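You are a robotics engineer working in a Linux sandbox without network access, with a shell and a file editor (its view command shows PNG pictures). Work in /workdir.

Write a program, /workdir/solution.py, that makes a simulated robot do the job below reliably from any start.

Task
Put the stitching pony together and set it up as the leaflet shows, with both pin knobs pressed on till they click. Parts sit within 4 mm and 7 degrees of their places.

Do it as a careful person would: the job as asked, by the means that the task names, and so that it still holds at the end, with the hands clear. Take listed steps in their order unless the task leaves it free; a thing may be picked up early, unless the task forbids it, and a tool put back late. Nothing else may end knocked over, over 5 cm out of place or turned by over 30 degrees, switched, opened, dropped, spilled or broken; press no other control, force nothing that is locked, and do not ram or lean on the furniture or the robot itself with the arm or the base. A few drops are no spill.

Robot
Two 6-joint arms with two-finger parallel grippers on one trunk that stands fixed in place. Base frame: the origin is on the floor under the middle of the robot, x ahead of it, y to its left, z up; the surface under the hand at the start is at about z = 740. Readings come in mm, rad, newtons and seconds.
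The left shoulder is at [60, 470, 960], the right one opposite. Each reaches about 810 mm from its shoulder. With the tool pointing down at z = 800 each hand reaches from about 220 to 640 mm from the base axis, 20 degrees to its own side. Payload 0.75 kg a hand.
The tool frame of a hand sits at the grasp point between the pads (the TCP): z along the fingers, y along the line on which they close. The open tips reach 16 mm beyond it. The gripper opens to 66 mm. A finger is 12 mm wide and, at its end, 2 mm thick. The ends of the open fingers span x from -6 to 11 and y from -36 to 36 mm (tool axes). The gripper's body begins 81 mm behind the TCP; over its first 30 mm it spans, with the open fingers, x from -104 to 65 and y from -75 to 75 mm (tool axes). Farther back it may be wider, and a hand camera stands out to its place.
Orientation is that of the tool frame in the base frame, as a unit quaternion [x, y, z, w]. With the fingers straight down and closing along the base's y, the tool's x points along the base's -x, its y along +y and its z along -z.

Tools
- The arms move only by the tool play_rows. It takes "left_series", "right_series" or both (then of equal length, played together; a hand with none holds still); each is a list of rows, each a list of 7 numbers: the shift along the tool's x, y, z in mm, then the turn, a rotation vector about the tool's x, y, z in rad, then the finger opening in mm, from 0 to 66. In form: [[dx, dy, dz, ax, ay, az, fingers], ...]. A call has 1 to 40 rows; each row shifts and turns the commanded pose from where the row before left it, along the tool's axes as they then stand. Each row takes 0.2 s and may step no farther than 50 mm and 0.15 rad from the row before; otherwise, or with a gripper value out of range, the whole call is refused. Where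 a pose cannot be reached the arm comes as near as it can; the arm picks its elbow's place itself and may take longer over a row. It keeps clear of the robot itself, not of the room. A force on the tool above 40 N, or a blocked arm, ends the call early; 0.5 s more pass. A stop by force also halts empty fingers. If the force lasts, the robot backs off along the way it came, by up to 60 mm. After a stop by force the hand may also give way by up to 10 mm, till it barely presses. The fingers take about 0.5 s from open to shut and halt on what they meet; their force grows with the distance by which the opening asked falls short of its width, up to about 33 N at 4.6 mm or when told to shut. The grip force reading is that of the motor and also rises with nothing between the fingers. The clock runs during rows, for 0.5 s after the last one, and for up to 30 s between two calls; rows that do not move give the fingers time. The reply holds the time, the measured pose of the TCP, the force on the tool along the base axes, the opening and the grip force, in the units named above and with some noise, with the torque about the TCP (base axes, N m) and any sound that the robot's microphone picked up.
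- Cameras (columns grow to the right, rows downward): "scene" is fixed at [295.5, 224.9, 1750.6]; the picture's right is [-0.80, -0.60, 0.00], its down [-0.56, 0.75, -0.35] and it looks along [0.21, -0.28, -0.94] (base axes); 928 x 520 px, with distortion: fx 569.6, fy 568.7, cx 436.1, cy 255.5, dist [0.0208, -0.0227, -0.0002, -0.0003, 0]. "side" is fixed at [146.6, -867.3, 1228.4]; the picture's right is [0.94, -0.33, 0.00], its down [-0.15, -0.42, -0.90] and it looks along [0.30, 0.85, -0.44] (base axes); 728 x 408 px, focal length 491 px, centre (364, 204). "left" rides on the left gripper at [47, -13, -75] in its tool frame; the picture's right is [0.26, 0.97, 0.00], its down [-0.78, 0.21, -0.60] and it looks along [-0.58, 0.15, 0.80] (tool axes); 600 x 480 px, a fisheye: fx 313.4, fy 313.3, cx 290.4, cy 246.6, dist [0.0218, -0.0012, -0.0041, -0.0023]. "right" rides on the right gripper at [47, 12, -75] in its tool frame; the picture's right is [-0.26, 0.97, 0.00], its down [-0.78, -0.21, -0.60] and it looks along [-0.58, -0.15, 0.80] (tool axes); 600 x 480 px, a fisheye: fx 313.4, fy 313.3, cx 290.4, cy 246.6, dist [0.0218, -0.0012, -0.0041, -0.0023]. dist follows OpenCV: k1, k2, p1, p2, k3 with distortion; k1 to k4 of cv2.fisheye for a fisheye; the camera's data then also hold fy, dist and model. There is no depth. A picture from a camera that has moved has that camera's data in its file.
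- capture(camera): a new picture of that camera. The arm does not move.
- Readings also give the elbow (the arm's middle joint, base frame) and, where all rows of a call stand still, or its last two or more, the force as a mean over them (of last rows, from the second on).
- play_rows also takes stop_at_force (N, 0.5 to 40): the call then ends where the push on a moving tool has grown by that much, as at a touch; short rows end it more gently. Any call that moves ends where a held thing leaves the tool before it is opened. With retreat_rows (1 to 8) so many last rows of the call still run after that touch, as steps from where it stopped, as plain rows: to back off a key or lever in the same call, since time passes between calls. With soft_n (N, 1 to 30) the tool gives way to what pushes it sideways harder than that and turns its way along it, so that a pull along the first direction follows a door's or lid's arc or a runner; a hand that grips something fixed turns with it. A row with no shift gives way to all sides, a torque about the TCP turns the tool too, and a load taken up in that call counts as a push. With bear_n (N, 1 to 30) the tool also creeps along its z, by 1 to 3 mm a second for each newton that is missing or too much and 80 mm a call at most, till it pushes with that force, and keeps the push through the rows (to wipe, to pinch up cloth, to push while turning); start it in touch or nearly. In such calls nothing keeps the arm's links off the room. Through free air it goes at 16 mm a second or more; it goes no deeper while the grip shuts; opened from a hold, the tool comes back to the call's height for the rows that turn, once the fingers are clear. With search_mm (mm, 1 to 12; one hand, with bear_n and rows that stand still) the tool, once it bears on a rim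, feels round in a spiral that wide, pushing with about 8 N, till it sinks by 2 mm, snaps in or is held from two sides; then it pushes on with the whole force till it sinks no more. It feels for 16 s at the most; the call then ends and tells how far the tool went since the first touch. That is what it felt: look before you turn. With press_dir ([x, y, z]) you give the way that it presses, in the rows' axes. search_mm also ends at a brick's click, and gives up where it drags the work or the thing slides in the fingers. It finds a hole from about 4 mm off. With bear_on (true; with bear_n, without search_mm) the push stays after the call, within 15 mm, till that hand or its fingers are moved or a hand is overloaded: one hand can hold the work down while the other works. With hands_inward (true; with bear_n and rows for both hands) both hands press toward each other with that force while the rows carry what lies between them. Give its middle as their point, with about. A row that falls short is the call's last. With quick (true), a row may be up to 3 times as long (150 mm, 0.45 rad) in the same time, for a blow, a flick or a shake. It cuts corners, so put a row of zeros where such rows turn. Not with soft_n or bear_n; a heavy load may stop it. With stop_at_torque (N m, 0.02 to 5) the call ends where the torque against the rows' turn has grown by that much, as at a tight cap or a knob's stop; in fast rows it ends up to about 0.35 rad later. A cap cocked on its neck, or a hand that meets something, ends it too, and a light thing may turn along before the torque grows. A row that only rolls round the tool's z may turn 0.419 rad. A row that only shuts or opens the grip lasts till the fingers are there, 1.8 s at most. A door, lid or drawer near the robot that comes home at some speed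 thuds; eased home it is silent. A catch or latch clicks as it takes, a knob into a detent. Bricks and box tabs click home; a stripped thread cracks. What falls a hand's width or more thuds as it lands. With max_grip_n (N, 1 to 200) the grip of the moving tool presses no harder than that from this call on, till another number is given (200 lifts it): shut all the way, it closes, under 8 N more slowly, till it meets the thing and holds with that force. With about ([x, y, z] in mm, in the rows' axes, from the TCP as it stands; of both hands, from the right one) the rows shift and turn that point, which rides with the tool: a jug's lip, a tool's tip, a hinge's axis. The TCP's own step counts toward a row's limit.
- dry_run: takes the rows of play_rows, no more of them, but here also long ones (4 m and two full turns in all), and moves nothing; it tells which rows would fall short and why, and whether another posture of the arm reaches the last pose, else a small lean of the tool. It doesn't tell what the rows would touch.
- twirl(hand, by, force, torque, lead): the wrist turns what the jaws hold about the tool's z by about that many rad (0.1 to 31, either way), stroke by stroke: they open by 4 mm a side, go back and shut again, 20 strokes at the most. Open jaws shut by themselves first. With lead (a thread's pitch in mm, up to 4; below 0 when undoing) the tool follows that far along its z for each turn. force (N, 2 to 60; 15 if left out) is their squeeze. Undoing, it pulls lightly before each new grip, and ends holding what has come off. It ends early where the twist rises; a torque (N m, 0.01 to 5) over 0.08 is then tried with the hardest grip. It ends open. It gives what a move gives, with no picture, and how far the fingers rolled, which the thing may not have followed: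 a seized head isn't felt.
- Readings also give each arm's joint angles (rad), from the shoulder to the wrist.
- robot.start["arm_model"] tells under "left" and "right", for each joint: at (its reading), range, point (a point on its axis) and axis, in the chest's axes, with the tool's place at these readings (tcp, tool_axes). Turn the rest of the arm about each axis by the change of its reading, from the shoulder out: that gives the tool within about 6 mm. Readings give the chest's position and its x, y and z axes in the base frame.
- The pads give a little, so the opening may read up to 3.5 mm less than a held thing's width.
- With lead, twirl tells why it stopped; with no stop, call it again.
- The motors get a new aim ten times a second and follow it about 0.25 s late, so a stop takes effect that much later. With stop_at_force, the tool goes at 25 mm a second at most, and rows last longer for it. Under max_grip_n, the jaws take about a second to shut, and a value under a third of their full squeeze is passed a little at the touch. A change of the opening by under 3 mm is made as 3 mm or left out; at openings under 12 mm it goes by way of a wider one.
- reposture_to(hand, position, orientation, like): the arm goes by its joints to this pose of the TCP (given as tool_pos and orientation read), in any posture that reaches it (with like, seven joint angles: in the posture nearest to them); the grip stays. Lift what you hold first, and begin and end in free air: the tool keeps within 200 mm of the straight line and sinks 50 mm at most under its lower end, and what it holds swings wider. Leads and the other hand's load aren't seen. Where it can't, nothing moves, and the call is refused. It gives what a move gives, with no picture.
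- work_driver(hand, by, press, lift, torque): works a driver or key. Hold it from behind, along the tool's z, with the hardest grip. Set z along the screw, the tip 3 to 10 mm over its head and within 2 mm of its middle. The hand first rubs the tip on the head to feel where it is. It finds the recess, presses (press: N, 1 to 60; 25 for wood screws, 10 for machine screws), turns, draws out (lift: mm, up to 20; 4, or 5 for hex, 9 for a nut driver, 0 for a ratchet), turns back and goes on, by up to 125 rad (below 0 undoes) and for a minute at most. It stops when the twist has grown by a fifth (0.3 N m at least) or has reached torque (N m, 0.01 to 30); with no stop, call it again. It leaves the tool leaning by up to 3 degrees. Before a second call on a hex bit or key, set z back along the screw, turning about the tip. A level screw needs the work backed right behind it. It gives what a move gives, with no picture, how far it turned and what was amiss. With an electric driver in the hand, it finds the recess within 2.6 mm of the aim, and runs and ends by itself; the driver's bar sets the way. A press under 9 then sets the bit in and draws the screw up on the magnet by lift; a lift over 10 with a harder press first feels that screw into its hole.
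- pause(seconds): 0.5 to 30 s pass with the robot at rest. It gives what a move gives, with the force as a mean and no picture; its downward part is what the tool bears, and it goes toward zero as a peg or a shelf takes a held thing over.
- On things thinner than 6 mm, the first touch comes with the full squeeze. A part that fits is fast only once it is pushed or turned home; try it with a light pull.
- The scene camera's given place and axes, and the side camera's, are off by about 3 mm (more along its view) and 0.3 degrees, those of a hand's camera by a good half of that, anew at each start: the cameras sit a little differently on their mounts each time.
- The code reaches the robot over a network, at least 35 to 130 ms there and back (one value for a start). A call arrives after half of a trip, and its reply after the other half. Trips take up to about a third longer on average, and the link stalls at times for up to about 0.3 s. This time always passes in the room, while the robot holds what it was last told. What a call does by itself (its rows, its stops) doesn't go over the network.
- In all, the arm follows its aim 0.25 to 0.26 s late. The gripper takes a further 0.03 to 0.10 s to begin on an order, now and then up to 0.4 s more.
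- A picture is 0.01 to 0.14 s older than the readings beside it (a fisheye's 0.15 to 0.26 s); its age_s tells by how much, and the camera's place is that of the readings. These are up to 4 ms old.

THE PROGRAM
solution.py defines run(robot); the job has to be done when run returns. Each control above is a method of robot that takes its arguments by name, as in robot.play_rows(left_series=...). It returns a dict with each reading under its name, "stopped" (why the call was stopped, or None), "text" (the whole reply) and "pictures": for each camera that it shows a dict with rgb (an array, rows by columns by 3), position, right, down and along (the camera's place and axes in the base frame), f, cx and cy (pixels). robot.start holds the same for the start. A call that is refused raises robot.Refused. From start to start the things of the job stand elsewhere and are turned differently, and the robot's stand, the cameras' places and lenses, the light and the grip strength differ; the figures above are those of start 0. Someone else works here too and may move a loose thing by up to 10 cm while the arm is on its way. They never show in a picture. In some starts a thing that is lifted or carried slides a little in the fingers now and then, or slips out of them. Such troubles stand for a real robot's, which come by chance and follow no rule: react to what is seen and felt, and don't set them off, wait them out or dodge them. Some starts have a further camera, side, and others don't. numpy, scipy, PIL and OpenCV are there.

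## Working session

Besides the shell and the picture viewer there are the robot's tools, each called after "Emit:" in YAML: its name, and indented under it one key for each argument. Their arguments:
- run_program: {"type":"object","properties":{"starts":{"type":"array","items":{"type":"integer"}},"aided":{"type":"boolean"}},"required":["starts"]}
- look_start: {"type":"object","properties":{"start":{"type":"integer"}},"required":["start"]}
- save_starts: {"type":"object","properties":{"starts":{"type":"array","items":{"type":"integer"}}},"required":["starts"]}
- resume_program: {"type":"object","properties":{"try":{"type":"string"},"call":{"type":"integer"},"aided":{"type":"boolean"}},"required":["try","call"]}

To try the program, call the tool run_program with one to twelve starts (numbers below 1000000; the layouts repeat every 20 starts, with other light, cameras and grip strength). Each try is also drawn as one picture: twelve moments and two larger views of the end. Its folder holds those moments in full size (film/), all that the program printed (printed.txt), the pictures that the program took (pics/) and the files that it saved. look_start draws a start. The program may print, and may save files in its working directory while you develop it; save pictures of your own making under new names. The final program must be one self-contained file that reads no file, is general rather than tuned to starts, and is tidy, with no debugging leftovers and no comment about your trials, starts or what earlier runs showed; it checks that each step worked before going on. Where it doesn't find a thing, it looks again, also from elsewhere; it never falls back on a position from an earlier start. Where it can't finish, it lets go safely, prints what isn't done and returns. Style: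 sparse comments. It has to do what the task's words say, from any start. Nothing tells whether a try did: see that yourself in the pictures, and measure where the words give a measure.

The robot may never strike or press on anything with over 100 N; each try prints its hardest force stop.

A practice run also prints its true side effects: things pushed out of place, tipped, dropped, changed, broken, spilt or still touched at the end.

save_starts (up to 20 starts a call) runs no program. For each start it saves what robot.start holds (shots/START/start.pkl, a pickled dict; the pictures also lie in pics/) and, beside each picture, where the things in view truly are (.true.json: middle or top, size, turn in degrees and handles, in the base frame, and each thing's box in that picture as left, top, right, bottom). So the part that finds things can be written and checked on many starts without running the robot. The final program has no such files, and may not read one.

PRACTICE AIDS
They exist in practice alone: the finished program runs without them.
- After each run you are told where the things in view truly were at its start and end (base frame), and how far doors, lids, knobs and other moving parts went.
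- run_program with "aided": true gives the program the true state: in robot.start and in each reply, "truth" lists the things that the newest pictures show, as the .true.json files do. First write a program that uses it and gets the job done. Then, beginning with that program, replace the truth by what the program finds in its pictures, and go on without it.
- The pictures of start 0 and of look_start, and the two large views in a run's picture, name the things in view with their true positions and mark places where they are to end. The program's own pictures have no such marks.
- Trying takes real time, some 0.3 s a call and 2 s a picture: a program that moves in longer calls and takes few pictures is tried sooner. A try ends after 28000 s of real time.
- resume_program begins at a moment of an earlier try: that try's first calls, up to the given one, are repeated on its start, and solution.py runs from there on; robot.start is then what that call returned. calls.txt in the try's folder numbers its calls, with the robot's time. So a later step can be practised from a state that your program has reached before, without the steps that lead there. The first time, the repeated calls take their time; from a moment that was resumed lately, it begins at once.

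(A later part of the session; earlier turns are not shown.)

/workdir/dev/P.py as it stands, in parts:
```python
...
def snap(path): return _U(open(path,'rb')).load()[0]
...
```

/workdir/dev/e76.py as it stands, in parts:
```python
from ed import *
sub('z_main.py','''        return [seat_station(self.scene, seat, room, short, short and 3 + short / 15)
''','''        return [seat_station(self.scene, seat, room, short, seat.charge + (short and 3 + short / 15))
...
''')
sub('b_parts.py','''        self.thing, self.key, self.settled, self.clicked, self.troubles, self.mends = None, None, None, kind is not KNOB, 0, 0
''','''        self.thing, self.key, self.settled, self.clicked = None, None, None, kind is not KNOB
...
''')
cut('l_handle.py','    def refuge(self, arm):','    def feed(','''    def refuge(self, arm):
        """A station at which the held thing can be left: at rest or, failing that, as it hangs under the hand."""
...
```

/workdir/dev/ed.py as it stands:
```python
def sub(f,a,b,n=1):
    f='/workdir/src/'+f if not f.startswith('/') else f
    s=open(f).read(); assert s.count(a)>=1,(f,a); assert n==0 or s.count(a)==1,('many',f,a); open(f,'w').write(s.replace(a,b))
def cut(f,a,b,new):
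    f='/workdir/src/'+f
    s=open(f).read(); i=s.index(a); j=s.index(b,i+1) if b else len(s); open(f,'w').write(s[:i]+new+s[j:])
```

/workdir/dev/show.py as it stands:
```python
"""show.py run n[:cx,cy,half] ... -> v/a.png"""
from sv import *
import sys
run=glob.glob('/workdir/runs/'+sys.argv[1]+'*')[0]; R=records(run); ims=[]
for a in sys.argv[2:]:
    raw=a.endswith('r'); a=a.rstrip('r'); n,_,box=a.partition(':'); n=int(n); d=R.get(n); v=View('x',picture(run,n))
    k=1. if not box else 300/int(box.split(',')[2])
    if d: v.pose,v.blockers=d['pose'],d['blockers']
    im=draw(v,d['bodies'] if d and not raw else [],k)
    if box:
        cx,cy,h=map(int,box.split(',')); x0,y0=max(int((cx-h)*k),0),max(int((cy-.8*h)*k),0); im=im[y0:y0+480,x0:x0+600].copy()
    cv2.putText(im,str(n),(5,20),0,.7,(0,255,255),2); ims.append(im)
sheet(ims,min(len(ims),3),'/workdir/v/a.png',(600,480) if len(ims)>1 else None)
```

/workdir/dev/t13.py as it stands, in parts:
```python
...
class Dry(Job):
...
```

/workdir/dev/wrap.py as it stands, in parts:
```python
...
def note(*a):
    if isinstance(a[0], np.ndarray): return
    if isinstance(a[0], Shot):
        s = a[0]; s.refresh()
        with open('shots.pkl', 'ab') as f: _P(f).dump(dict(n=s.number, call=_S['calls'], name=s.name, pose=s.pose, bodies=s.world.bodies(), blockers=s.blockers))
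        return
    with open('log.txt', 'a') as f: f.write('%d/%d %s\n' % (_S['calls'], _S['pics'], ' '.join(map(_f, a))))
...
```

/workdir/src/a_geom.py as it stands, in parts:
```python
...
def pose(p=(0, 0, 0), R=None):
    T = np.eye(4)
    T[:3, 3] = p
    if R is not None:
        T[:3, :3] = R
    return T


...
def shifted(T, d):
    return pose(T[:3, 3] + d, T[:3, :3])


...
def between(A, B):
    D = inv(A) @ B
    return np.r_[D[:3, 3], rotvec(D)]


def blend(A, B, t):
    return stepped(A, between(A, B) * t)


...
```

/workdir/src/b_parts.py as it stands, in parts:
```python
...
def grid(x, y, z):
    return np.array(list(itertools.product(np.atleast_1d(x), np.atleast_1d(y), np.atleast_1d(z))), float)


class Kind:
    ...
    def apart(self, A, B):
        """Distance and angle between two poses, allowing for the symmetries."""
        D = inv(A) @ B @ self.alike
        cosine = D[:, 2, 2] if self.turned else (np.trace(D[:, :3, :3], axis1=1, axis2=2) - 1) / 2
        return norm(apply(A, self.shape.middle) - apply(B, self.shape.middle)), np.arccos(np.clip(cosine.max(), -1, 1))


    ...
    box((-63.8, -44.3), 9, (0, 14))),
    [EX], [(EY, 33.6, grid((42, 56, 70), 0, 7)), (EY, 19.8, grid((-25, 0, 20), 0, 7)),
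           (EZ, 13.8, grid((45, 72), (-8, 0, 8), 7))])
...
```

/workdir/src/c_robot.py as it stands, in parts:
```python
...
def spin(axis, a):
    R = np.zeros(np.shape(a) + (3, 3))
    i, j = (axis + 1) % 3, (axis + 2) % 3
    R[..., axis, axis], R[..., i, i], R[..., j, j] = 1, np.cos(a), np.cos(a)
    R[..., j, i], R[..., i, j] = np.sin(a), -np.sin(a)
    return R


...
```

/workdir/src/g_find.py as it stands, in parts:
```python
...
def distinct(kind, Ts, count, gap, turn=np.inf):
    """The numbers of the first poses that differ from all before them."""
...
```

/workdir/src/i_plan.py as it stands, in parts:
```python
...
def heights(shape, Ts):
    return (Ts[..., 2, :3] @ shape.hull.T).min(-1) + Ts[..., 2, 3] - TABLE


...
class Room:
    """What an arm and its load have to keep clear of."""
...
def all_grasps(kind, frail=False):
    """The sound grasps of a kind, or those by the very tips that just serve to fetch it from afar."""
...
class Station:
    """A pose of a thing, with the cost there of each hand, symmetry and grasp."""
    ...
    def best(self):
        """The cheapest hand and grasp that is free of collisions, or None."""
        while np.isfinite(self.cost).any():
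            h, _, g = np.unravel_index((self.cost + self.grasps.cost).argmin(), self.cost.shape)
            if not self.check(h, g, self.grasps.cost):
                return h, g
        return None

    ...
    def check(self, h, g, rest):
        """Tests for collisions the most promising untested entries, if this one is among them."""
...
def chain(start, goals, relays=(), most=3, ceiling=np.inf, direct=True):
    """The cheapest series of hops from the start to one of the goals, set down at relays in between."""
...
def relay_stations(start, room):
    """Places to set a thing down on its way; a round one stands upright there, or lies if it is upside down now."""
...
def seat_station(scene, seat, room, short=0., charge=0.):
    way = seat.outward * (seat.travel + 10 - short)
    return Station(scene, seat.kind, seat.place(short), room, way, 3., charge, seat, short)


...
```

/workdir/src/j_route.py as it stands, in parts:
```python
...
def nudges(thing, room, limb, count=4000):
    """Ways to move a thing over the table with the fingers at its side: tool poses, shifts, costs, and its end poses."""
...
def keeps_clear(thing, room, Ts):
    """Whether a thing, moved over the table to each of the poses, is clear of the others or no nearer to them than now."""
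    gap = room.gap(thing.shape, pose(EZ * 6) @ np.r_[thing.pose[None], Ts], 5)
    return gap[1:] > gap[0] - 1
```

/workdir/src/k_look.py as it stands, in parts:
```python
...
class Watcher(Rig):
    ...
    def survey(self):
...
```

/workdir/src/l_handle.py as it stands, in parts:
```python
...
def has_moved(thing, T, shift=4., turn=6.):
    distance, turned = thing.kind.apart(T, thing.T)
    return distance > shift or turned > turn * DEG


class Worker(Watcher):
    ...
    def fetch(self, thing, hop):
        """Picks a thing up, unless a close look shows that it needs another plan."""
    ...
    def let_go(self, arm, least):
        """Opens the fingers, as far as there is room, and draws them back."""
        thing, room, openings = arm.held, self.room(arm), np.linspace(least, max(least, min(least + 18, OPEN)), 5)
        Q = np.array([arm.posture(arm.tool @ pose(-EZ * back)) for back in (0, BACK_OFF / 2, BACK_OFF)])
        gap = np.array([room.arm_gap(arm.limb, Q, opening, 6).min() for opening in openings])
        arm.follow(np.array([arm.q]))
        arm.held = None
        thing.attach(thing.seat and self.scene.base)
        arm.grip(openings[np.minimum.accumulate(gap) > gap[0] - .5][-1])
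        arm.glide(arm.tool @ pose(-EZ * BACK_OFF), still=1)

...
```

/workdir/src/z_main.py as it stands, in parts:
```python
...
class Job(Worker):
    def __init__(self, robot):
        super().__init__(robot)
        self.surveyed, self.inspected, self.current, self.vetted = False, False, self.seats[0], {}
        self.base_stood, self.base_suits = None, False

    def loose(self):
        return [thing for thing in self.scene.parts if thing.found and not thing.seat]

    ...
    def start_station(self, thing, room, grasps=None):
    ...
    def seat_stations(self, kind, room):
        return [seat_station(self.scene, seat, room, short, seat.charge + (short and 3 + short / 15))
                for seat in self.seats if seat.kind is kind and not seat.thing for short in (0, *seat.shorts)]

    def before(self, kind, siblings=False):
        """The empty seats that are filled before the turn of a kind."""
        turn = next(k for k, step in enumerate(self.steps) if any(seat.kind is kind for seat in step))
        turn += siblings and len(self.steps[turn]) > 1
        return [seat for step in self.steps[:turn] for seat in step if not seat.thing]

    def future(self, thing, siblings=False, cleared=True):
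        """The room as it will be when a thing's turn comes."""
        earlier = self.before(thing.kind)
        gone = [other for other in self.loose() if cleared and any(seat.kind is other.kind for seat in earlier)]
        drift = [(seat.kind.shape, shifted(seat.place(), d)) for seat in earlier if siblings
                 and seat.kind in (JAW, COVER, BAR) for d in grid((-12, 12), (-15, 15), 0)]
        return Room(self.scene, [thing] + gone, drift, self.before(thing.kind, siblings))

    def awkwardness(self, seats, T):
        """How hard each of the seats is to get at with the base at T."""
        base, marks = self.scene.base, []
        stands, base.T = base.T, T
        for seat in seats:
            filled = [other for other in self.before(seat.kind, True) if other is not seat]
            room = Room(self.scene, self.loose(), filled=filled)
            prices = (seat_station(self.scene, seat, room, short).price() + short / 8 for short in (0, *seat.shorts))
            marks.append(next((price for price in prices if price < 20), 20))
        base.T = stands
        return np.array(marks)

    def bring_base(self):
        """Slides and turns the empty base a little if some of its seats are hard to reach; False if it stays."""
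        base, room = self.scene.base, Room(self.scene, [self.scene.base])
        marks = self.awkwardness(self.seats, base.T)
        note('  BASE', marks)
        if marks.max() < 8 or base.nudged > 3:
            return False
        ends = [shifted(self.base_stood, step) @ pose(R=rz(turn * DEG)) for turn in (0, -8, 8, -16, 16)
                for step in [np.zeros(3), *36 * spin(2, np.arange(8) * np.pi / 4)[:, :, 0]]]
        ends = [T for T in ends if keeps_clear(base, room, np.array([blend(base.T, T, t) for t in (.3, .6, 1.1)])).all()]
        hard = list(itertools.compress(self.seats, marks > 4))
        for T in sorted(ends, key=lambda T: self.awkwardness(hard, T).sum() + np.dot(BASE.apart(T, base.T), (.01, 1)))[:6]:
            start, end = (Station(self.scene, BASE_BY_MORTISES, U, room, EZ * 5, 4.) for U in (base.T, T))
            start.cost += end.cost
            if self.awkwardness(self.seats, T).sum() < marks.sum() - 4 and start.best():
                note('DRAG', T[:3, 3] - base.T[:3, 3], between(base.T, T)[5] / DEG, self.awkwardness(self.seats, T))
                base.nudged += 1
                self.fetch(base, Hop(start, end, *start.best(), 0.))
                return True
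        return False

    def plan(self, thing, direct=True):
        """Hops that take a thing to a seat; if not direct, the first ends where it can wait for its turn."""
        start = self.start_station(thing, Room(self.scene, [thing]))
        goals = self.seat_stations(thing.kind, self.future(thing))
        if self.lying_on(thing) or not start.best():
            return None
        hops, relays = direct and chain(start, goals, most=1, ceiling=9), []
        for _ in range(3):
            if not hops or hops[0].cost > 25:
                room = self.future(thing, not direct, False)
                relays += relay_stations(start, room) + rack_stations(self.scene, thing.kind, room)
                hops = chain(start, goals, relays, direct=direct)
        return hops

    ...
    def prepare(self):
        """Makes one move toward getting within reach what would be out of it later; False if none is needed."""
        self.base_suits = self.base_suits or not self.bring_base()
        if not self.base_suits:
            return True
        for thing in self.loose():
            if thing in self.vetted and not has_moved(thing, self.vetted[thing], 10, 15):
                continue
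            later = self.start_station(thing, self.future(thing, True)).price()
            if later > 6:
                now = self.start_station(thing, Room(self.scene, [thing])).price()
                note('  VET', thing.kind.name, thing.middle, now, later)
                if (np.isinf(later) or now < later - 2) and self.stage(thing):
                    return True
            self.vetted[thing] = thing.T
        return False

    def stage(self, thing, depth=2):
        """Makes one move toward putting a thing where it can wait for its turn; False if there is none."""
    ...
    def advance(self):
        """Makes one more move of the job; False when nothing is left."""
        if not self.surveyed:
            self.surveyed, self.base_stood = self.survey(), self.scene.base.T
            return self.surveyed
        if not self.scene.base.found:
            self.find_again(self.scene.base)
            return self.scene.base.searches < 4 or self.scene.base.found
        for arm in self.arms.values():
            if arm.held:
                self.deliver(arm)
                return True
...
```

```bash
cd /workdir/dev; awk -F/ '$1>=34 && $1<=50' ../runs/036_start97/log.txt | cut -c1-150; python3 show.py 036_start97 15r 17r 18r 19r 20r 24r
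```

```text
34/16   BASE [0.1 0.8 2.2 1.1 1.5 20.0 2.8 0.5 0.3 0.0 0.1 0.0 0.8 0.8 0.7 1.7]
34/16 DRAG [0.0 0.0 0.0] -8.00 [0.1 1.4 3.8 1.4 2.4 7.1 3.6 0.9 0.3 0.0 0.1 0.0 0.8 0.8 0.5 1.8]
34/16   way left 1 24 1 1
35/16 travel left miss [-0.8 -7.0 5.7 -2.8 0.4 0.5]
36/17     look left base (False 0.00 0.34 601 2.05) [0.0 0.0 0.0 0.0 0.0 0.0]
36/17   way left 1 24 2 1
37/17 travel left miss [0.1 -11.4 14.1 2.9 -5.8 -5.1]
38/18     look left base (False 0.00 0.30 353 3.47) [0.0 0.0 0.0 0.0 0.0 0.0]
38/18 == advance cpu 54.05 t 126.00
38/18   way left 1 24 1 1
39/18 travel left miss [-12.1 -0.2 0.4 5.4 -0.9 -6.9]
41/20 HINT base True 0.93 [606.5 0.5 761.6]
41/20   way left 1 24 1 1
42/20 travel left miss [0.6 2.3 -5.9 -2.4 4.1 3.6]
43/21   way left 1 24 1 1
44/21 travel left miss [-0.0 -2.7 1.4 1.0 3.5 0.7]
45/22   way left 1 24 1 1
46/22 travel left miss [4.2 4.5 -6.3 -5.4 2.8 4.7]
46/22   way right 1 24 1 1
47/22 travel right miss [0.3 -1.8 4.0 4.1 -2.8 -13.7]
48/23 FOUND base True 0.85 [606.8 0.9 761.6] [-0.0 0.0 1.0]
48/23 == advance cpu 56.04 t 151.40
50/25   BASE [0.9 2.0 20.0 1.8 20.0 7.3 4.2 1.1 0.3 0.3 0.1 0.0 0.8 0.8 0.2 1.4]
50/25   VET spacer [739.9 362.4 781.0] inf inf
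50/25   FRAIL spacer False inf
50/25 STAGE jaw (left left) 10.62 [455.2 559.2 761.9]
50/25   way right 1 24 1 1
```

View /workdir/v/a.png

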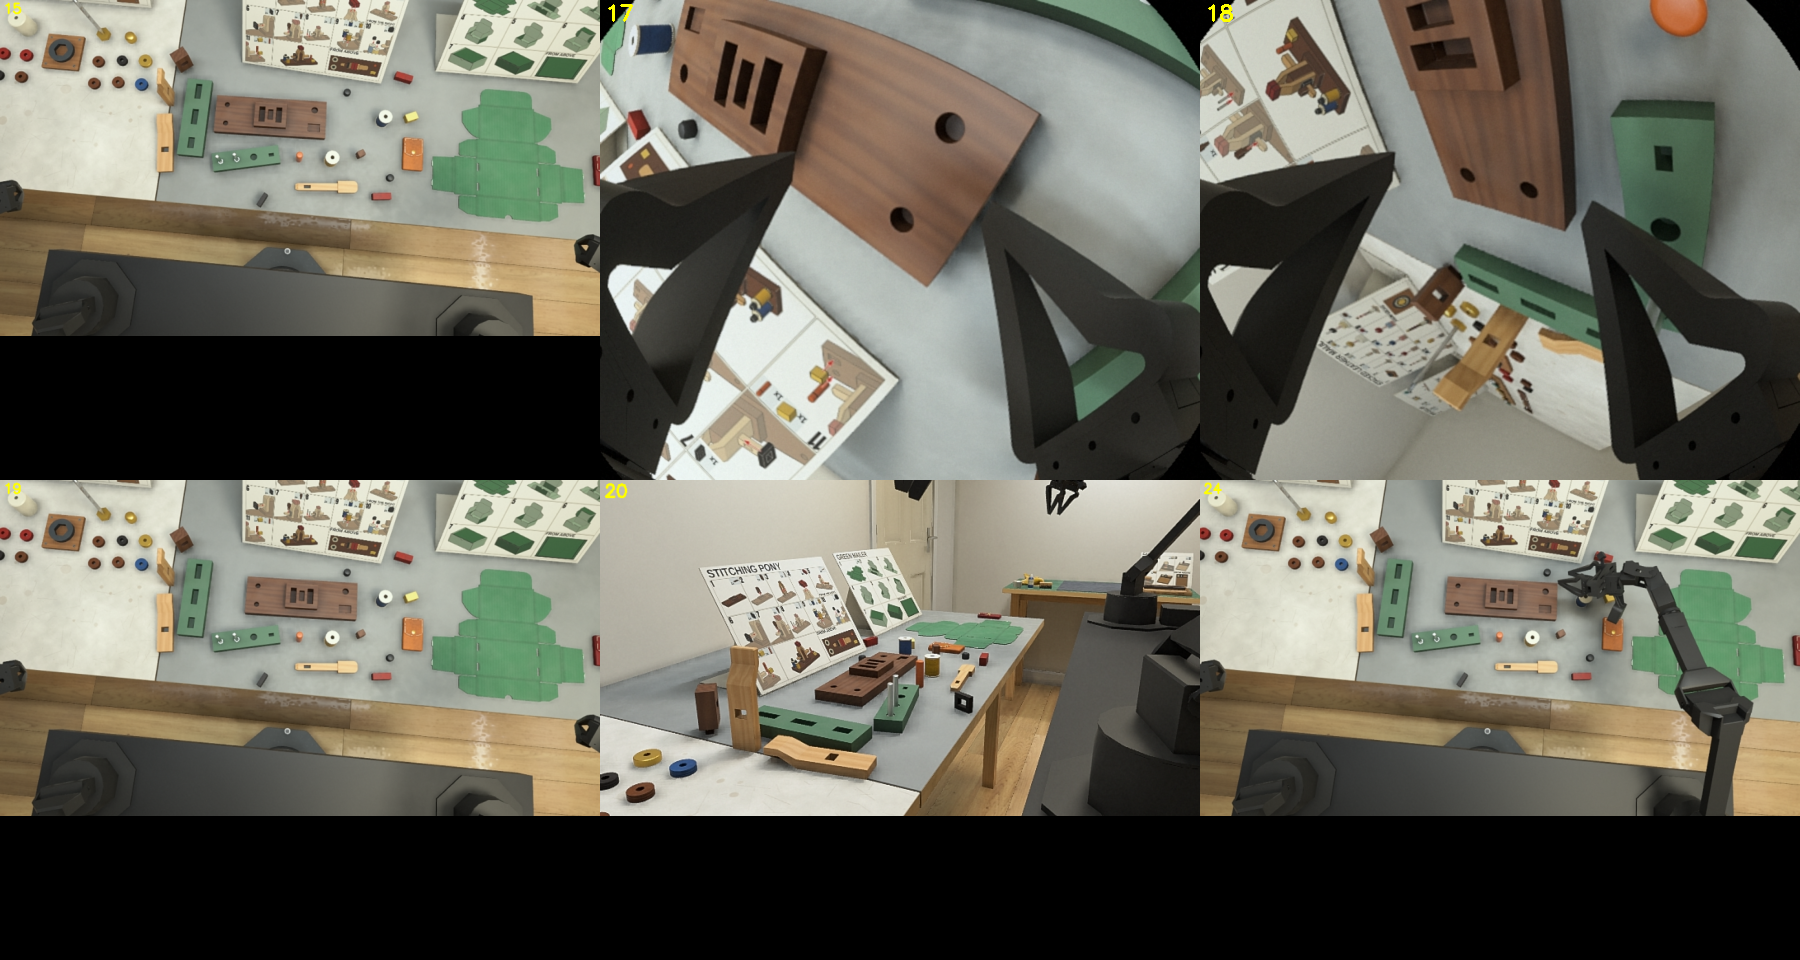

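```bash
cd /workdir/dev; cat > e78.py <<'EOF'
from ed import *
sub('l_handle.py','''        thing, room, openings = arm.held, self.room(arm), np.linspace(least, max(least, min(least + 18, OPEN)), 5)
''','''        thing, room = arm.held, self.room(arm)
        openings = np.linspace(least, np.clip(OPEN, least, least + 18 * (thing is not self.scene.base)), 5)
''')
cut('z_main.py','    def awkwardness(','    def plan(','''    def awkwardness(self, seats, T):
        """How hard each of the seats is to get at with the base at T; the draw bar has to be taken as it lies."""
        def price(seat, short):
            filled = [other for other in self.before(seat.kind, True) if other is not seat]
            station = seat_station(self.scene, seat, Room(self.scene, self.loose(), filled=filled), short)
            if seat.kind is BAR:
                station.cost += 9 * (heights(PALM, pose(EZ * TABLE) @ BAR.alike[:, None] @ station.grasps.T).max(0) < 6)
            return station.price() + short / 8
        base, marks = self.scene.base, np.full(len(seats), 20.)
        stands, base.T = base.T, T
        for k, seat in enumerate(seats):
            for short in (0, *seat.shorts):
                if marks[k] > 3 + short / 8:
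                    marks[k] = min(marks[k], price(seat, short))
        base.T = stands
        return marks

    def bring_base(self):
        """Slides and turns the empty base, no farther than need be, if seats are hard to reach; False if it stays."""
        base, room = self.scene.base, Room(self.scene, [self.scene.base])
        marks, hop = self.awkwardness(self.seats, base.T), None
        note('  BASE', marks)
        hard, here = list(itertools.compress(self.seats, marks > 4)), Station(self.scene, BASE_BY_MORTISES, base.T, room, EZ * 5, 4.)
        for radii in ((0, 20, 40), (70,), (100,)):
            if marks.max() < 8 or base.nudged > 3 or not here.best():
                break
            steps = np.unique(np.multiply.outer(radii, spin(2, np.arange(8) * np.pi / 4)[:, :, 0]).reshape(-1, 3), axis=0)
            ends = [shifted(base.T, step) @ pose(R=rz(turn * DEG)) for turn in (0, -8, 8, -16, 16) for step in steps]
            ends = [T for T in ends if keeps_clear(base, room, np.array([blend(base.T, T, t) for t in (.3, .6, 1.1)])).all()]
            for T in sorted(ends, key=lambda T: self.awkwardness(hard, T).sum() + np.dot(BASE.apart(T, base.T), (.01, 1)))[:6]:
                start, end = (Station(self.scene, BASE_BY_MORTISES, U, room, EZ * 5, 4.) for U in (base.T, T))
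                start.cost += end.cost
                there = self.awkwardness(self.seats, T)
                if there.sum() < marks.sum() - 3 and start.best():
                    marks, hop = there, Hop(start, end, *start.best(), 0.)
        if hop:
            note('DRAG', hop.end.T[:3, 3] - base.T[:3, 3], between(base.T, hop.end.T)[5] / DEG, marks)
            base.nudged += 1
            self.fetch(base, hop)
        return bool(hop)

''')
sub('z_main.py','''        self.base_stood, self.base_suits = None, False
''','')
sub('z_main.py','''        self.base_suits = self.base_suits or not self.bring_base()
        if not self.base_suits:
            return True
        for thing in self.loose():
            if thing in self.vetted and not has_moved(thing, self.vetted[thing], 10, 15):
                continue
            later = self.start_station(thing, self.future(thing, True)).price()
            if later > 6:
                now = self.start_station(thing, Room(self.scene, [thing])).price()
                note('  VET', thing.kind.name, thing.middle, now, later)
                if (np.isinf(later) or now < later - 2) and self.stage(thing):
                    return True
            self.vetted[thing] = thing.T
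        return False
''','''        for thing in [self.scene.base] + self.loose():
            if thing not in self.vetted or has_moved(thing, self.vetted[thing], 10, 15):
                if self.bring_base() if thing is self.scene.base else self.bring_part(thing):
                    return True
                self.vetted[thing] = thing.T
        return False

    def bring_part(self, thing):
        """Makes one move toward getting a part out of where the pony will hem it in; False if it stays."""
        later = self.start_station(thing, self.future(thing, True)).price()
        if later < 6:
            return False
        now = self.start_station(thing, Room(self.scene, [thing])).price()
        note('  VET', thing.kind.name, thing.middle, now, later)
        return (np.isinf(later) or now < later - 2) and self.stage(thing)
''')
sub('z_main.py','''self.surveyed, self.base_stood = self.survey(), self.scene.base.T''','''self.surveyed = self.survey()''')
sub('z_main.py','''        base, room = self.scene.base, Room(self.scene, [self.scene.base])
        marks, hop =''','''        base, room = self.scene.base, Room(self.scene, [self.scene.base])
        if any(seat.thing for seat in self.seats):
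            return False
        marks, hop =''')
EOF
PYTHONPATH=. python3 e78.py; cat > t42.py <<'EOF'
"""base drags: t42.py S[:dx,dy]..."""
from t13 import *
os.environ['V']='1'
for a in sys.argv[1:]:
    s,_,d=a.partition(':'); job=Dry(int(s)); W=job.scene; t=time.time()
    if d: W.base.put(shifted(W.base.T,np.r_[eval(d),0]))
    print('==',a,W.base.T[:2,3].round())
    while job.bring_base(): pass
    print('   ',round(time.time()-t),'s',flush=True)
EOF
(python3 t42.py 16 17 17:5,-86 0 6 > /tmp/a.txt 2>&1 &  python3 t42.py 10 13 15 14 9 4 7 > /tmp/b.txt 2>&1; wait); cat /tmp/a.txt /tmp/b.txt
```

```text
== 16 [593.00  55.00]
  BASE [0.1 1.0 2.8 1.1 1.7 4.6 3.1 0.5 0.3 0.0 0.1 0.0 0.8 0.8 0.3 1.5]
    5 s
== 17 [601.00  90.00]
  BASE [0.1 0.8 2.1 1.1 1.5 20.0 2.8 0.5 0.3 0.0 0.1 0.0 0.8 0.8 0.7 1.7]
DRAG [-14.1 -14.1 0.0] -8.00 [0.1 1.0 2.7 1.1 1.7 2.1 3.2 0.5 0.3 0.0 0.1 0.0 0.8 0.8 0.3 1.6]
  BASE [0.1 1.0 2.7 1.1 1.7 2.1 3.2 0.5 0.3 0.0 0.1 0.0 0.8 0.8 0.3 1.6]
    27 s
== 17:5,-86 [606.00   4.00]
  BASE [1.0 1.9 20.0 1.7 20.0 7.5 3.9 1.1 0.3 0.3 0.1 0.0 0.8 0.8 0.3 1.5]
    2 s
== 0 [539.00 -45.00]
  BASE [0.0 1.0 0.7 1.1 1.1 0.7 3.0 0.5 0.3 0.2 0.1 0.0 0.8 0.8 0.0 0.8]
    4 s
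== 6 [530.00 155.00]
  BASE [0.0 0.4 1.0 0.7 1.4 7.3 2.3 0.5 0.0 0.0 0.0 0.0 0.8 0.8 0.5 1.4]
    8 s
== 10 [602.00  56.00]
  BASE [0.2 20.0 2.2 20.0 2.1 1.9 5.5 20.0 0.3 0.6 0.0 0.7 0.8 0.8 0.0 20.0]
DRAG [-40.0 0.0 0.0] 0.00 [0.1 1.2 0.7 1.1 1.1 0.7 3.1 0.6 0.3 0.3 0.0 0.1 0.8 0.8 0.0 1.8]
  BASE [0.1 1.2 0.7 1.1 1.1 0.7 3.1 0.6 0.3 0.3 0.0 0.1 0.8 0.8 0.0 1.8]
    55 s
== 13 [485.00 206.00]
  BASE [0.0 0.4 0.4 0.7 0.7 7.2 2.3 0.5 0.0 0.0 0.0 0.0 0.8 0.8 0.0 0.8]
    9 s
== 15 [553.00  -8.00]
  BASE [0.2 0.7 1.0 1.1 1.1 0.8 2.7 0.5 0.0 0.3 0.0 0.1 0.8 0.8 0.0 1.9]
    5 s
== 14 [535.00  70.00]
  BASE [0.0 0.5 1.2 1.1 1.1 0.9 2.3 0.5 0.0 0.0 0.0 0.0 0.8 0.8 0.1 1.3]
    6 s
== 9 [510.00  70.00]
  BASE [0.0 0.5 0.9 1.0 1.1 0.7 2.3 0.5 0.0 0.0 0.0 0.0 0.8 0.8 0.1 1.2]
    7 s
== 4 [515.00  82.00]
  BASE [0.0 0.5 1.0 1.0 1.1 0.8 2.3 0.5 0.0 0.0 0.0 0.0 0.8 0.8 0.1 1.3]
    7 s
== 7 [490.00 -95.00]
  BASE [0.0 0.9 0.4 1.1 0.7 0.7 2.7 0.5 0.3 0.2 0.1 0.0 0.8 0.8 0.0 0.8]
    7 s
```

```bash
cd /workdir/dev; cat > t43.py <<'EOF'
from t13 import *
job=snap('/workdir/runs/036_start96/snap389.pkl') if os.path.exists('/workdir/runs/036_start96/snap389.pkl') else None
print(sorted(os.listdir('/workdir/runs/036_start96'))[:50]) if not job else 0
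W=job.scene; bar=[p for p in W.parts if p.kind is BAR][0]
for s in job.seats: s.charge=0.
goals=job.seat_stations(BAR,job.future(bar)); G=all_grasps(BAR)
flat=heights(PALM,pose(EZ*TABLE)@BAR.alike[:,None]@G.T).max(0)
for g in goals:
    for _ in range(12):
        tot=g.cost+G.cost; 
        for h in range(2):
            un=np.where(g.checked[h],np.inf,tot[h])
            if np.isfinite(un).any(): g.checked[h]|=False; k=np.unravel_index(un.argmin(),un.shape); g.cost[h,1-k[0],k[1]]+=0; g.check(h,k[1],G.cost)
    c=g.cost.min((0,1))+G.cost
    print('short',g.short)
    for k in np.argsort(c)[:14]:
        if np.isfinite(c[k]): print('   ',round(c[k],1),G.T[k,:3,3].round(),G.T[k,:3,2].round(2),'x',G.T[k,:3,0].round(2),G.width[k],'palm',flat[k].round(1))
start=job.start_station(bar,Room(W,[bar])); room=job.future(bar,False,False)
for _ in range(3):
    rel=relay_stations(start,room); hops=chain(start,goals,rel); print(len(rel),sum(abs(r.T[2,2])>.9 for r in rel),[ (h.hand,h.end.T[2,:3].round(1),h.grasp[:3,2].round(2)) for h in hops],hops[0].cost)
EOF
python3 t43.py
```

```text
short 0
short 20
    2.0 [79.00  0.00 16.00] [-0.87  0.00 -0.50] x [ 0.50  0.00 -0.87] 33.6 palm -2.7
    2.0 [79.00  0.00 -2.00] [-0.87  0.00  0.50] x [ 0.50 -0.00  0.87] 33.6 palm -2.7
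    2.2 [78.00  0.00 17.00] [-0.79  0.00 -0.61] x [ 0.61  0.00 -0.79] 33.6 palm 11.4
    2.2 [78.00  0.00 -3.00] [-0.79  0.00  0.61] x [ 0.61 -0.00  0.79] 33.6 palm 11.4
    4.6 [81.00  0.00 12.00] [-0.79  0.00 -0.61] x [-0.61  0.00  0.79] 33.6 palm -15.7
    4.6 [81.00  0.00  2.00] [-0.79  0.00  0.61] x [-0.61  0.00 -0.79] 33.6 palm -15.7
short 45
    1.3 [51.00  0.00 16.00] [-0.87  0.00 -0.50] x [ 0.50  0.00 -0.87] 33.6 palm -2.7
    1.3 [51.00  0.00 -2.00] [-0.87  0.00  0.50] x [ 0.50 -0.00  0.87] 33.6 palm -2.7
    1.4 [65.00  0.00 16.00] [-0.87  0.00 -0.50] x [ 0.50  0.00 -0.87] 33.6 palm -2.7
    1.4 [65.00  0.00 -2.00] [-0.87  0.00  0.50] x [ 0.50 -0.00  0.87] 33.6 palm -2.7
    1.4 [57.00  0.00  3.00] [-0.87  0.00  0.50] x [ 0.50 -0.00  0.87] 33.6 palm -7.2
    1.4 [57.00  0.00 11.00] [-0.87  0.00 -0.50] x [ 0.50  0.00 -0.87] 33.6 palm -7.2
    1.4 [64.00  0.00 17.00] [-0.79  0.00 -0.61] x [ 0.61  0.00 -0.79] 33.6 palm 11.4
    1.4 [64.00  0.00 -3.00] [-0.79  0.00  0.61] x [ 0.61 -0.00  0.79] 33.6 palm 11.4
    1.5 [71.00  0.00  3.00] [-0.87  0.00  0.50] x [ 0.50 -0.00  0.87] 33.6 palm -7.2
    1.5 [71.00  0.00 11.00] [-0.87  0.00 -0.50] x [ 0.50  0.00 -0.87] 33.6 palm -7.2
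    1.6 [71.00  0.00  3.00] [-0.79  0.00  0.61] x [ 0.61 -0.00  0.79] 33.6 palm 5.9
    1.6 [71.00  0.00 11.00] [-0.79  0.00 -0.61] x [ 0.61  0.00 -0.79] 33.6 palm 5.9
    1.6 [78.00  0.00 17.00] [-0.79  0.00 -0.61] x [ 0.61  0.00 -0.79] 33.6 palm 11.4
    1.6 [78.00  0.00 -3.00] [-0.79  0.00  0.61] x [ 0.61 -0.00  0.79] 33.6 palm 11.4
short 70
    0.9 [50.00  0.00 17.00] [-0.79  0.00 -0.61] x [ 0.61  0.00 -0.79] 33.6 palm 11.4
    0.9 [50.00  0.00 -3.00] [-0.79  0.00  0.61] x [ 0.61 -0.00  0.79] 33.6 palm 11.4
    1.0 [51.00  0.00 16.00] [-0.87  0.00 -0.50] x [ 0.50  0.00 -0.87] 33.6 palm -2.7
    1.0 [51.00  0.00 -2.00] [-0.87  0.00  0.50] x [ 0.50 -0.00  0.87] 33.6 palm -2.7
    1.0 [64.00  0.00 17.00] [-0.79  0.00 -0.61] x [ 0.61  0.00 -0.79] 33.6 palm 11.4
    1.0 [64.00  0.00 -3.00] [-0.79  0.00  0.61] x [ 0.61 -0.00  0.79] 33.6 palm 11.4
    1.0 [43.00  0.00  3.00] [-0.87  0.00  0.50] x [ 0.50 -0.00  0.87] 33.6 palm -7.2
    1.0 [43.00  0.00 11.00] [-0.87  0.00 -0.50] x [ 0.50  0.00 -0.87] 33.6 palm -7.2
    1.0 [67.00  0.00 12.00] [-0.79  0.00 -0.61] x [-0.61  0.00  0.79] 33.6 palm -15.7
    1.0 [67.00  0.00  2.00] [-0.79  0.00  0.61] x [-0.61  0.00 -0.79] 33.6 palm -15.7
    1.1 [57.00  0.00  3.00] [-0.87  0.00  0.50] x [ 0.50 -0.00  0.87] 33.6 palm -7.2
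    1.1 [57.00  0.00 11.00] [-0.87  0.00 -0.50] x [ 0.50  0.00 -0.87] 33.6 palm -7.2
    1.1 [57.00  0.00  3.00] [-0.79  0.00  0.61] x [ 0.61 -0.00  0.79] 33.6 palm 5.9
    1.1 [57.00  0.00 11.00] [-0.79  0.00 -0.61] x [ 0.61  0.00 -0.79] 33.6 palm 5.9
124 46 [('right', array([1.00, 0.00, 0.00]), array([0.00, 0.00, 1.00])), ('right', array([0.00, 0.00, 1.00]), array([-0.87,  0.00, -0.50]))] 37.480938
124 42 [('right', array([1.00, 0.00, 0.00]), array([0.00, 0.00, 1.00])), ('right', array([0.00, 0.00, 1.00]), array([-0.87,  0.00, -0.50]))] 37.266785
124 44 [('right', array([1.00, 0.00, 0.00]), array([0.00, 0.00, 1.00])), ('right', array([0.00, 0.00, 1.00]), array([-0.87,  0.00,  0.50]))] 37.58195
```

```bash
cd /workdir/dev; cat > e79.py <<'EOF'
from ed import *
sub('z_main.py','''station.grasps.T).max(0) < 6)''','''station.grasps.T).max(0) < 20)''')
cut('z_main.py','    def bring_base(','    def plan(','''    def drags(self, room, radii):
        """Ways to drag the base by its mortises, as (end pose, move)."""
        base, ways = self.scene.base, spin(2, np.arange(8) * np.pi / 4)[:, :, 0]
        steps = np.unique(np.multiply.outer(radii, ways).reshape(-1, 3), axis=0)
        start = Station(self.scene, BASE_BY_MORTISES, base.T, room, EZ * 5, 4.)
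        for step, turn in itertools.product(steps, (0, -8, 8, -16, 16)) if start.best() else ():
            T = shifted(base.T, step) @ pose(R=rz(turn * DEG))
            if keeps_clear(base, room, np.array([blend(base.T, T, t) for t in (.3, .6, 1.1)])).all():
                end = Station(self.scene, BASE_BY_MORTISES, T, room, EZ * 5, 4.)
                for hops in filter(None, [chain(start, [end], most=1)]):
                    yield T, functools.partial(self.fetch, base, hops[0])

    def base_pushes(self, room):
        """Ways to push the base with the fingertips, as (end pose, move)."""
        base = self.scene.base
        ways = [(arm, *way) for arm in self.arms.values() for way in zip(*nudges(base, room, arm.limb))]
        ways.sort(key=lambda way: way[3])
        for k in distinct(BASE, np.array([way[4] for way in ways]).reshape(-1, 4, 4), 40, 15, 4 * DEG):
            arm, tool, shift, _, end = ways[k]
            yield end, functools.partial(self.nudge, arm, base, tool, shift, end)

    def bring_base(self):
        """Moves the empty base, no farther than need be, if some of its seats are hard to reach; False if it stays."""
        base, room = self.scene.base, Room(self.scene, [self.scene.base])
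        if base.nudged > 6 or any(seat.thing for seat in self.seats):
            return False
        marks, chosen = self.awkwardness(self.seats, base.T), None
        note('  BASE', marks)
        hard = list(itertools.compress(self.seats, marks > 4))
        for ways in (self.drags(room, (0, 20, 40)), self.drags(room, (70, 100)), self.base_pushes(room)):
            ways = list(ways) if marks.max() > 8 else []
            ways.sort(key=lambda way: self.awkwardness(hard, way[0]).sum() + np.dot(BASE.apart(way[0], base.T), (.01, 1)))
            for T, move in ways[:6]:
                there = self.awkwardness(self.seats, T)
                if there.sum() < marks.sum() - 3:
                    marks, chosen = there, move
                    note('DRAG', T[:3, 3] - base.T[:3, 3], between(base.T, T)[5] / DEG, marks)
        if chosen:
            base.nudged += 1
            chosen()
        return bool(chosen)

''')
EOF
PYTHONPATH=. python3 e79.py; grep -n "def distinct" -A14 ../src/*.py; (python3 t42.py 16 17 17:5,-86 0 6 > /tmp/a.txt 2>&1 &  python3 t42.py 10 13 15 14 9 4 7 > /tmp/b.txt 2>&1; wait); cat /tmp/a.txt /tmp/b.txt
```

```text
../src/g_find.py:7:def distinct(kind, Ts, count, gap, turn=np.inf):
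../src/g_find.py-8-    """The numbers of the first poses that differ from all before them."""
../src/g_find.py-9-    middles, keep = Ts[:, :3, :3] @ kind.shape.middle + Ts[:, :3, 3], []
../src/g_find.py-10-    for k in range(len(Ts)):
../src/g_find.py-11-        near = [j for j in keep if norm(middles[j] - middles[k]) < gap]
../src/g_find.py-12-        if all(turn < 4 and kind.apart(Ts[j], Ts[k])[1] > turn for j in near):
../src/g_find.py-13-            keep.append(k)
../src/g_find.py-14-            if len(keep) == count:
../src/g_find.py-15-                break
../src/g_find.py-16-    return keep
../src/g_find.py-17-
../src/g_find.py-18-
../src/g_find.py-19-class Search:
../src/g_find.py-20-    """Looks for one more thing of a kind in some shots: flat on the table or anyhow, and rather not among strangers."""
../src/g_find.py-21-
== 16 [593.00  55.00]
  BASE [0.1 1.0 2.8 1.1 1.7 7.5 3.1 0.5 0.3 0.0 0.1 0.0 0.8 0.8 0.3 1.5]
    5 s
== 17 [601.00  90.00]
  BASE [0.1 0.8 2.1 1.1 1.5 20.0 2.8 0.5 0.3 0.0 0.1 0.0 0.8 0.8 0.7 1.7]
DRAG [-14.1 -14.1 0.0] -8.00 [0.1 1.0 2.7 1.1 1.7 4.4 3.2 0.5 0.3 0.0 0.1 0.0 0.8 0.8 0.3 1.6]
  BASE [0.1 1.0 2.7 1.1 1.7 4.4 3.2 0.5 0.3 0.0 0.1 0.0 0.8 0.8 0.3 1.6]
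    30 s
== 17:5,-86 [606.00   4.00]
  BASE [1.0 1.9 20.0 1.7 20.0 8.0 3.9 1.1 0.3 0.3 0.1 0.0 0.8 0.8 0.3 1.5]
DRAG [-9.6 -46.7 0.0] -1.52 [0.2 4.3 1.2 2.3 1.2 1.2 20.0 20.0 0.6 0.3 0.4 0.0 0.8 0.8 0.1 1.2]
DRAG [-3.4 68.9 0.0] -7.17 [0.1 1.6 5.5 1.6 2.9 7.6 3.8 1.0 0.3 0.2 0.1 0.0 0.8 0.8 0.4 1.7]
  BASE [0.1 1.6 5.5 1.6 2.9 7.6 3.8 1.0 0.3 0.2 0.1 0.0 0.8 0.8 0.4 1.7]
    28 s
== 0 [539.00 -45.00]
  BASE [0.0 1.0 0.7 1.1 1.1 0.8 3.0 0.5 0.3 0.2 0.1 0.0 0.8 0.8 0.0 0.8]
    5 s
== 6 [530.00 155.00]
  BASE [0.0 0.4 1.0 0.7 1.4 8.0 2.3 0.5 0.0 0.0 0.0 0.0 0.8 0.8 0.5 1.4]
DRAG [-20.0 0.0 0.0] -16.00 [0.0 0.4 0.5 0.7 0.9 1.2 2.3 0.5 0.0 0.0 0.0 0.0 0.8 0.8 0.1 0.8]
  BASE [0.0 0.4 0.5 0.7 0.9 1.2 2.3 0.5 0.0 0.0 0.0 0.0 0.8 0.8 0.1 0.8]
    67 s
== 10 [602.00  56.00]
  BASE [0.2 20.0 2.2 20.0 2.1 2.4 5.5 20.0 0.3 0.6 0.0 0.7 0.8 0.8 0.0 20.0]
DRAG [-40.0 0.0 0.0] 0.00 [0.1 1.2 0.7 1.1 1.1 0.8 3.1 0.6 0.3 0.3 0.0 0.1 0.8 0.8 0.0 1.8]
  BASE [0.1 1.2 0.7 1.1 1.1 0.8 3.1 0.6 0.3 0.3 0.0 0.1 0.8 0.8 0.0 1.8]
    54 s
== 13 [485.00 206.00]
  BASE [0.0 0.4 0.4 0.7 0.7 7.8 2.3 0.5 0.0 0.0 0.0 0.0 0.8 0.8 0.0 0.8]
    9 s
== 15 [553.00  -8.00]
  BASE [0.2 0.7 1.0 1.1 1.1 1.0 2.7 0.5 0.0 0.3 0.0 0.1 0.8 0.8 0.0 1.9]
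    5 s
== 14 [535.00  70.00]
  BASE [0.0 0.5 1.2 1.1 1.1 1.2 2.3 0.5 0.0 0.0 0.0 0.0 0.8 0.8 0.1 1.3]
    6 s
== 9 [510.00  70.00]
  BASE [0.0 0.5 0.9 1.0 1.1 0.9 2.3 0.5 0.0 0.0 0.0 0.0 0.8 0.8 0.1 1.2]
    7 s
== 4 [515.00  82.00]
  BASE [0.0 0.5 1.0 1.0 1.1 1.0 2.3 0.5 0.0 0.0 0.0 0.0 0.8 0.8 0.1 1.3]
    7 s
== 7 [490.00 -95.00]
  BASE [0.0 0.9 0.4 1.1 0.7 0.8 2.7 0.5 0.3 0.2 0.1 0.0 0.8 0.8 0.0 0.8]
    7 s
```

```bash
cd /workdir/dev; cat > t43.py <<'EOF'
from t13 import *
job=snap('/workdir/runs/036_start96/snap389.pkl')
W=job.scene; bar=[p for p in W.parts if p.kind is BAR][0]
for s in job.seats: s.charge=0.
goals=job.seat_stations(BAR,job.future(bar)); G=all_grasps(BAR)
flat=heights(PALM,pose(EZ*TABLE)@BAR.alike[:,None]@G.T).max(0)
start=job.start_station(bar,Room(W,[bar])); room=job.future(bar,False,False)
rel=[r for _ in range(3) for r in relay_stations(start,room) if abs(r.T[2,2])>.9]
R=np.array([r.cost.min(1) for r in rel])
for g in goals:
    for _ in range(30):
        for h in range(2):
            un=np.where(g.checked[h],np.inf,g.cost[h]+G.cost)
            if np.isfinite(un).any():
                k=np.unravel_index(un.argmin(),un.shape); g.checked[h,:,k[1]]=False; g.check(h,k[1],G.cost)
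    c=g.cost.min((0,1))+G.cost
    print('short',g.short)
    for k in [k for k in np.argsort(c) if flat[k]>6 and G.T[k,2,2]<0][:10]:
        if np.isfinite(c[k]): print('   ',round(c[k],1),g.cost.min(1)[:,k].round(1),G.T[k,:3,3].round(),G.T[k,:3,2].round(2),'x',G.T[k,:3,0].round(2),G.width[k],'palm',flat[k].round(1),'relays',np.isfinite(R[:,:,k]).sum(0),(R[:,:,k]<3).sum(0),len(rel))
EOF
python3 t43.py
```

```text
short 0
short 20
    2.2 [ inf 1.10] [78.00  0.00 17.00] [-0.79  0.00 -0.61] x [ 0.61  0.00 -0.79] 33.6 palm 11.4 relays [0 0] [0 0] 132
short 45
    1.4 [ inf 0.70] [64.00  0.00 17.00] [-0.79  0.00 -0.61] x [ 0.61  0.00 -0.79] 33.6 palm 11.4 relays [0 0] [0 0] 132
    1.6 [ inf 0.50] [78.00  0.00 17.00] [-0.79  0.00 -0.61] x [ 0.61  0.00 -0.79] 33.6 palm 11.4 relays [0 0] [0 0] 132
    1.6 [ inf 1.20] [50.00  0.00 17.00] [-0.79  0.00 -0.61] x [ 0.61  0.00 -0.79] 33.6 palm 11.4 relays [0 0] [0 0] 132
    1.9 [ inf 0.90] [70.00  0.00 11.00] [-0.71  0.00 -0.71] x [ 0.71  0.00 -0.71] 33.6 palm 19.0 relays [0 0] [0 0] 132
    1.9 [ inf 0.70] [76.00  0.00 18.00] [-0.71  0.00 -0.71] x [ 0.71  0.00 -0.71] 33.6 palm 25.4 relays [0 0] [0 0] 132
    2.1 [ inf 1.30] [62.00  0.00 18.00] [-0.71  0.00 -0.71] x [ 0.71  0.00 -0.71] 33.6 palm 25.4 relays [0 0] [0 0] 132
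    2.6 [ inf 1.30] [80.00  0.00 15.00] [-0.61  0.00 -0.79] x [-0.79  0.00  0.61] 33.6 palm 25.5 relays [0 0] [0 0] 132
    2.9 [ inf 1.70] [75.00  0.00 18.00] [-0.61  0.00 -0.79] x [ 0.79  0.00 -0.61] 33.6 palm 39.1 relays [0 0] [0 0] 132
short 70
    0.9 [ inf 0.50] [50.00  0.00 17.00] [-0.79  0.00 -0.61] x [ 0.61  0.00 -0.79] 33.6 palm 11.4 relays [0 0] [0 0] 132
    1.0 [ inf 0.30] [64.00  0.00 17.00] [-0.79  0.00 -0.61] x [ 0.61  0.00 -0.79] 33.6 palm 11.4 relays [0 0] [0 0] 132
    1.2 [ inf 0.60] [56.00  0.00 11.00] [-0.71  0.00 -0.71] x [ 0.71  0.00 -0.71] 33.6 palm 19.0 relays [0 0] [0 0] 132
    1.3 [ inf 0.30] [70.00  0.00 11.00] [-0.71  0.00 -0.71] x [ 0.71  0.00 -0.71] 33.6 palm 19.0 relays [0 0] [0 0] 132
    1.3 [ inf 0.40] [62.00  0.00 18.00] [-0.71  0.00 -0.71] x [ 0.71  0.00 -0.71] 33.6 palm 25.4 relays [0 0] [0 0] 132
    1.4 [ inf 0.20] [78.00  0.00 17.00] [-0.79  0.00 -0.61] x [ 0.61  0.00 -0.79] 33.6 palm 11.4 relays [0 0] [0 0] 132
    1.4 [ inf 0.80] [48.00  0.00 18.00] [-0.71  0.00 -0.71] x [ 0.71  0.00 -0.71] 33.6 palm 25.4 relays [0 0] [0 0] 132
    1.4 [ inf 0.20] [76.00  0.00 18.00] [-0.71  0.00 -0.71] x [ 0.71  0.00 -0.71] 33.6 palm 25.4 relays [0 0] [0 0] 132
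    1.6 [ inf 0.40] [80.00  0.00 15.00] [-0.61  0.00 -0.79] x [-0.79  0.00  0.61] 33.6 palm 25.5 relays [0 0] [0 0] 132
    1.6 [ inf 1.10] [42.00  0.00 11.00] [-0.71  0.00 -0.71] x [ 0.71  0.00 -0.71] 33.6 palm 19.0 relays [0 0] [0 0] 132
```

```bash
cd /workdir/dev; cat > e80.py <<'EOF'
from ed import *
sub('b_parts.py','''(EY, 33.6, grid((42, 56, 70), 0, 7))''','''(EY, 33.6, grid((42, 56, 70), 0, (7, 10)))''')
EOF
PYTHONPATH=. python3 e80.py; cat >> t43.py <<'EOF'
for _ in range(3):
    hops=job.plan(bar); print([ (h.hand,h.end.T[2,:3].round(1),h.grasp[:3,3].round(),h.grasp[:3,2].round(2),h.end.short) for h in hops],hops[0].cost)
EOF
python3 t43.py
```

```text
short 0
short 20
    2.2 [ inf 1.10] [78.00  0.00 17.00] [-0.79  0.00 -0.61] x [ 0.61  0.00 -0.79] 33.6 palm 11.4 relays [0 0] [0 0] 104
    2.4 [ inf 1.00] [78.00  0.00 20.00] [-0.79  0.00 -0.61] x [ 0.61  0.00 -0.79] 33.6 palm 14.4 relays [34 18] [34 18] 104
short 45
    1.4 [ inf 0.70] [64.00  0.00 17.00] [-0.79  0.00 -0.61] x [ 0.61  0.00 -0.79] 33.6 palm 11.4 relays [0 0] [0 0] 104
    1.5 [ inf 0.60] [71.00  0.00 14.00] [-0.79  0.00 -0.61] x [ 0.61  0.00 -0.79] 33.6 palm 8.9 relays [0 0] [0 0] 104
    1.5 [ inf 0.90] [57.00  0.00 14.00] [-0.79  0.00 -0.61] x [ 0.61  0.00 -0.79] 33.6 palm 8.9 relays [0 0] [0 0] 104
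    1.6 [ inf 0.50] [78.00  0.00 17.00] [-0.79  0.00 -0.61] x [ 0.61  0.00 -0.79] 33.6 palm 11.4 relays [0 0] [0 0] 104
    1.6 [ inf 1.20] [50.00  0.00 17.00] [-0.79  0.00 -0.61] x [ 0.61  0.00 -0.79] 33.6 palm 11.4 relays [0 0] [0 0] 104
    1.7 [ inf 0.70] [64.00  0.00 20.00] [-0.79  0.00 -0.61] x [ 0.61  0.00 -0.79] 33.6 palm 14.4 relays [34 18] [34 18] 104
    1.8 [ inf 0.90] [70.00  0.00 14.00] [-0.71  0.00 -0.71] x [ 0.71  0.00 -0.71] 33.6 palm 22.0 relays [0 0] [0 0] 104
    1.8 [ inf 0.40] [78.00  0.00 20.00] [-0.79  0.00 -0.61] x [ 0.61  0.00 -0.79] 33.6 palm 14.4 relays [34 18] [34 18] 104
    1.9 [ inf 0.90] [70.00  0.00 11.00] [-0.71  0.00 -0.71] x [ 0.71  0.00 -0.71] 33.6 palm 19.0 relays [0 0] [0 0] 104
    1.9 [ inf 0.70] [76.00  0.00 18.00] [-0.71  0.00 -0.71] x [ 0.71  0.00 -0.71] 33.6 palm 25.4 relays [0 0] [0 0] 104
short 70
    0.9 [ inf 0.50] [50.00  0.00 17.00] [-0.79  0.00 -0.61] x [ 0.61  0.00 -0.79] 33.6 palm 11.4 relays [0 0] [0 0] 104
    1.0 [ inf 0.40] [57.00  0.00 14.00] [-0.79  0.00 -0.61] x [ 0.61  0.00 -0.79] 33.6 palm 8.9 relays [0 0] [0 0] 104
    1.0 [ inf 0.30] [64.00  0.00 17.00] [-0.79  0.00 -0.61] x [ 0.61  0.00 -0.79] 33.6 palm 11.4 relays [0 0] [0 0] 104
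    1.1 [ inf 0.70] [43.00  0.00 14.00] [-0.79  0.00 -0.61] x [ 0.61  0.00 -0.79] 33.6 palm 8.9 relays [0 0] [0 0] 104
    1.1 [ inf 0.60] [56.00  0.00 14.00] [-0.71  0.00 -0.71] x [ 0.71  0.00 -0.71] 33.6 palm 22.0 relays [0 0] [0 0] 104
    1.2 [ inf 0.30] [71.00  0.00 14.00] [-0.79  0.00 -0.61] x [ 0.61  0.00 -0.79] 33.6 palm 8.9 relays [0 0] [0 0] 104
    1.2 [ inf 0.30] [70.00  0.00 14.00] [-0.71  0.00 -0.71] x [ 0.71  0.00 -0.71] 33.6 palm 22.0 relays [0 0] [0 0] 104
    1.2 [ inf 0.50] [50.00  0.00 20.00] [-0.79  0.00 -0.61] x [ 0.61  0.00 -0.79] 33.6 palm 14.4 relays [35 18] [35 18] 104
    1.2 [ inf 0.60] [56.00  0.00 11.00] [-0.71  0.00 -0.71] x [ 0.71  0.00 -0.71] 33.6 palm 19.0 relays [0 0] [0 0] 104
    1.3 [ inf 0.30] [70.00  0.00 11.00] [-0.71  0.00 -0.71] x [ 0.71  0.00 -0.71] 33.6 palm 19.0 relays [0 0] [0 0] 104
[('right', array([0.00, 0.00, 1.00]), array([45.00, -0.00, -8.00]), array([0.00, 0.00, 1.00]), 0.0), ('right', array([0.00, 0.00, 1.00]), array([78.00,  0.00, 20.00]), array([-0.79,  0.00, -0.61]), 20)] 19.830624
[('right', array([0.00, 0.00, 1.00]), array([39.00, -0.00, -8.00]), array([0.00, 0.00, 1.00]), 0.0), ('right', array([0.00, 0.00, 1.00]), array([78.00,  0.00, 20.00]), array([-0.79,  0.00, -0.61]), 20)] 19.727213
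[('right', array([0.00, 0.00, 1.00]), array([45.00, -0.00, -8.00]), array([0.00, 0.00, 1.00]), 0.0), ('right', array([0.00, 0.00, 1.00]), array([78.00,  0.00, 20.00]), array([-0.79,  0.00, -0.61]), 20)] 19.251667
```

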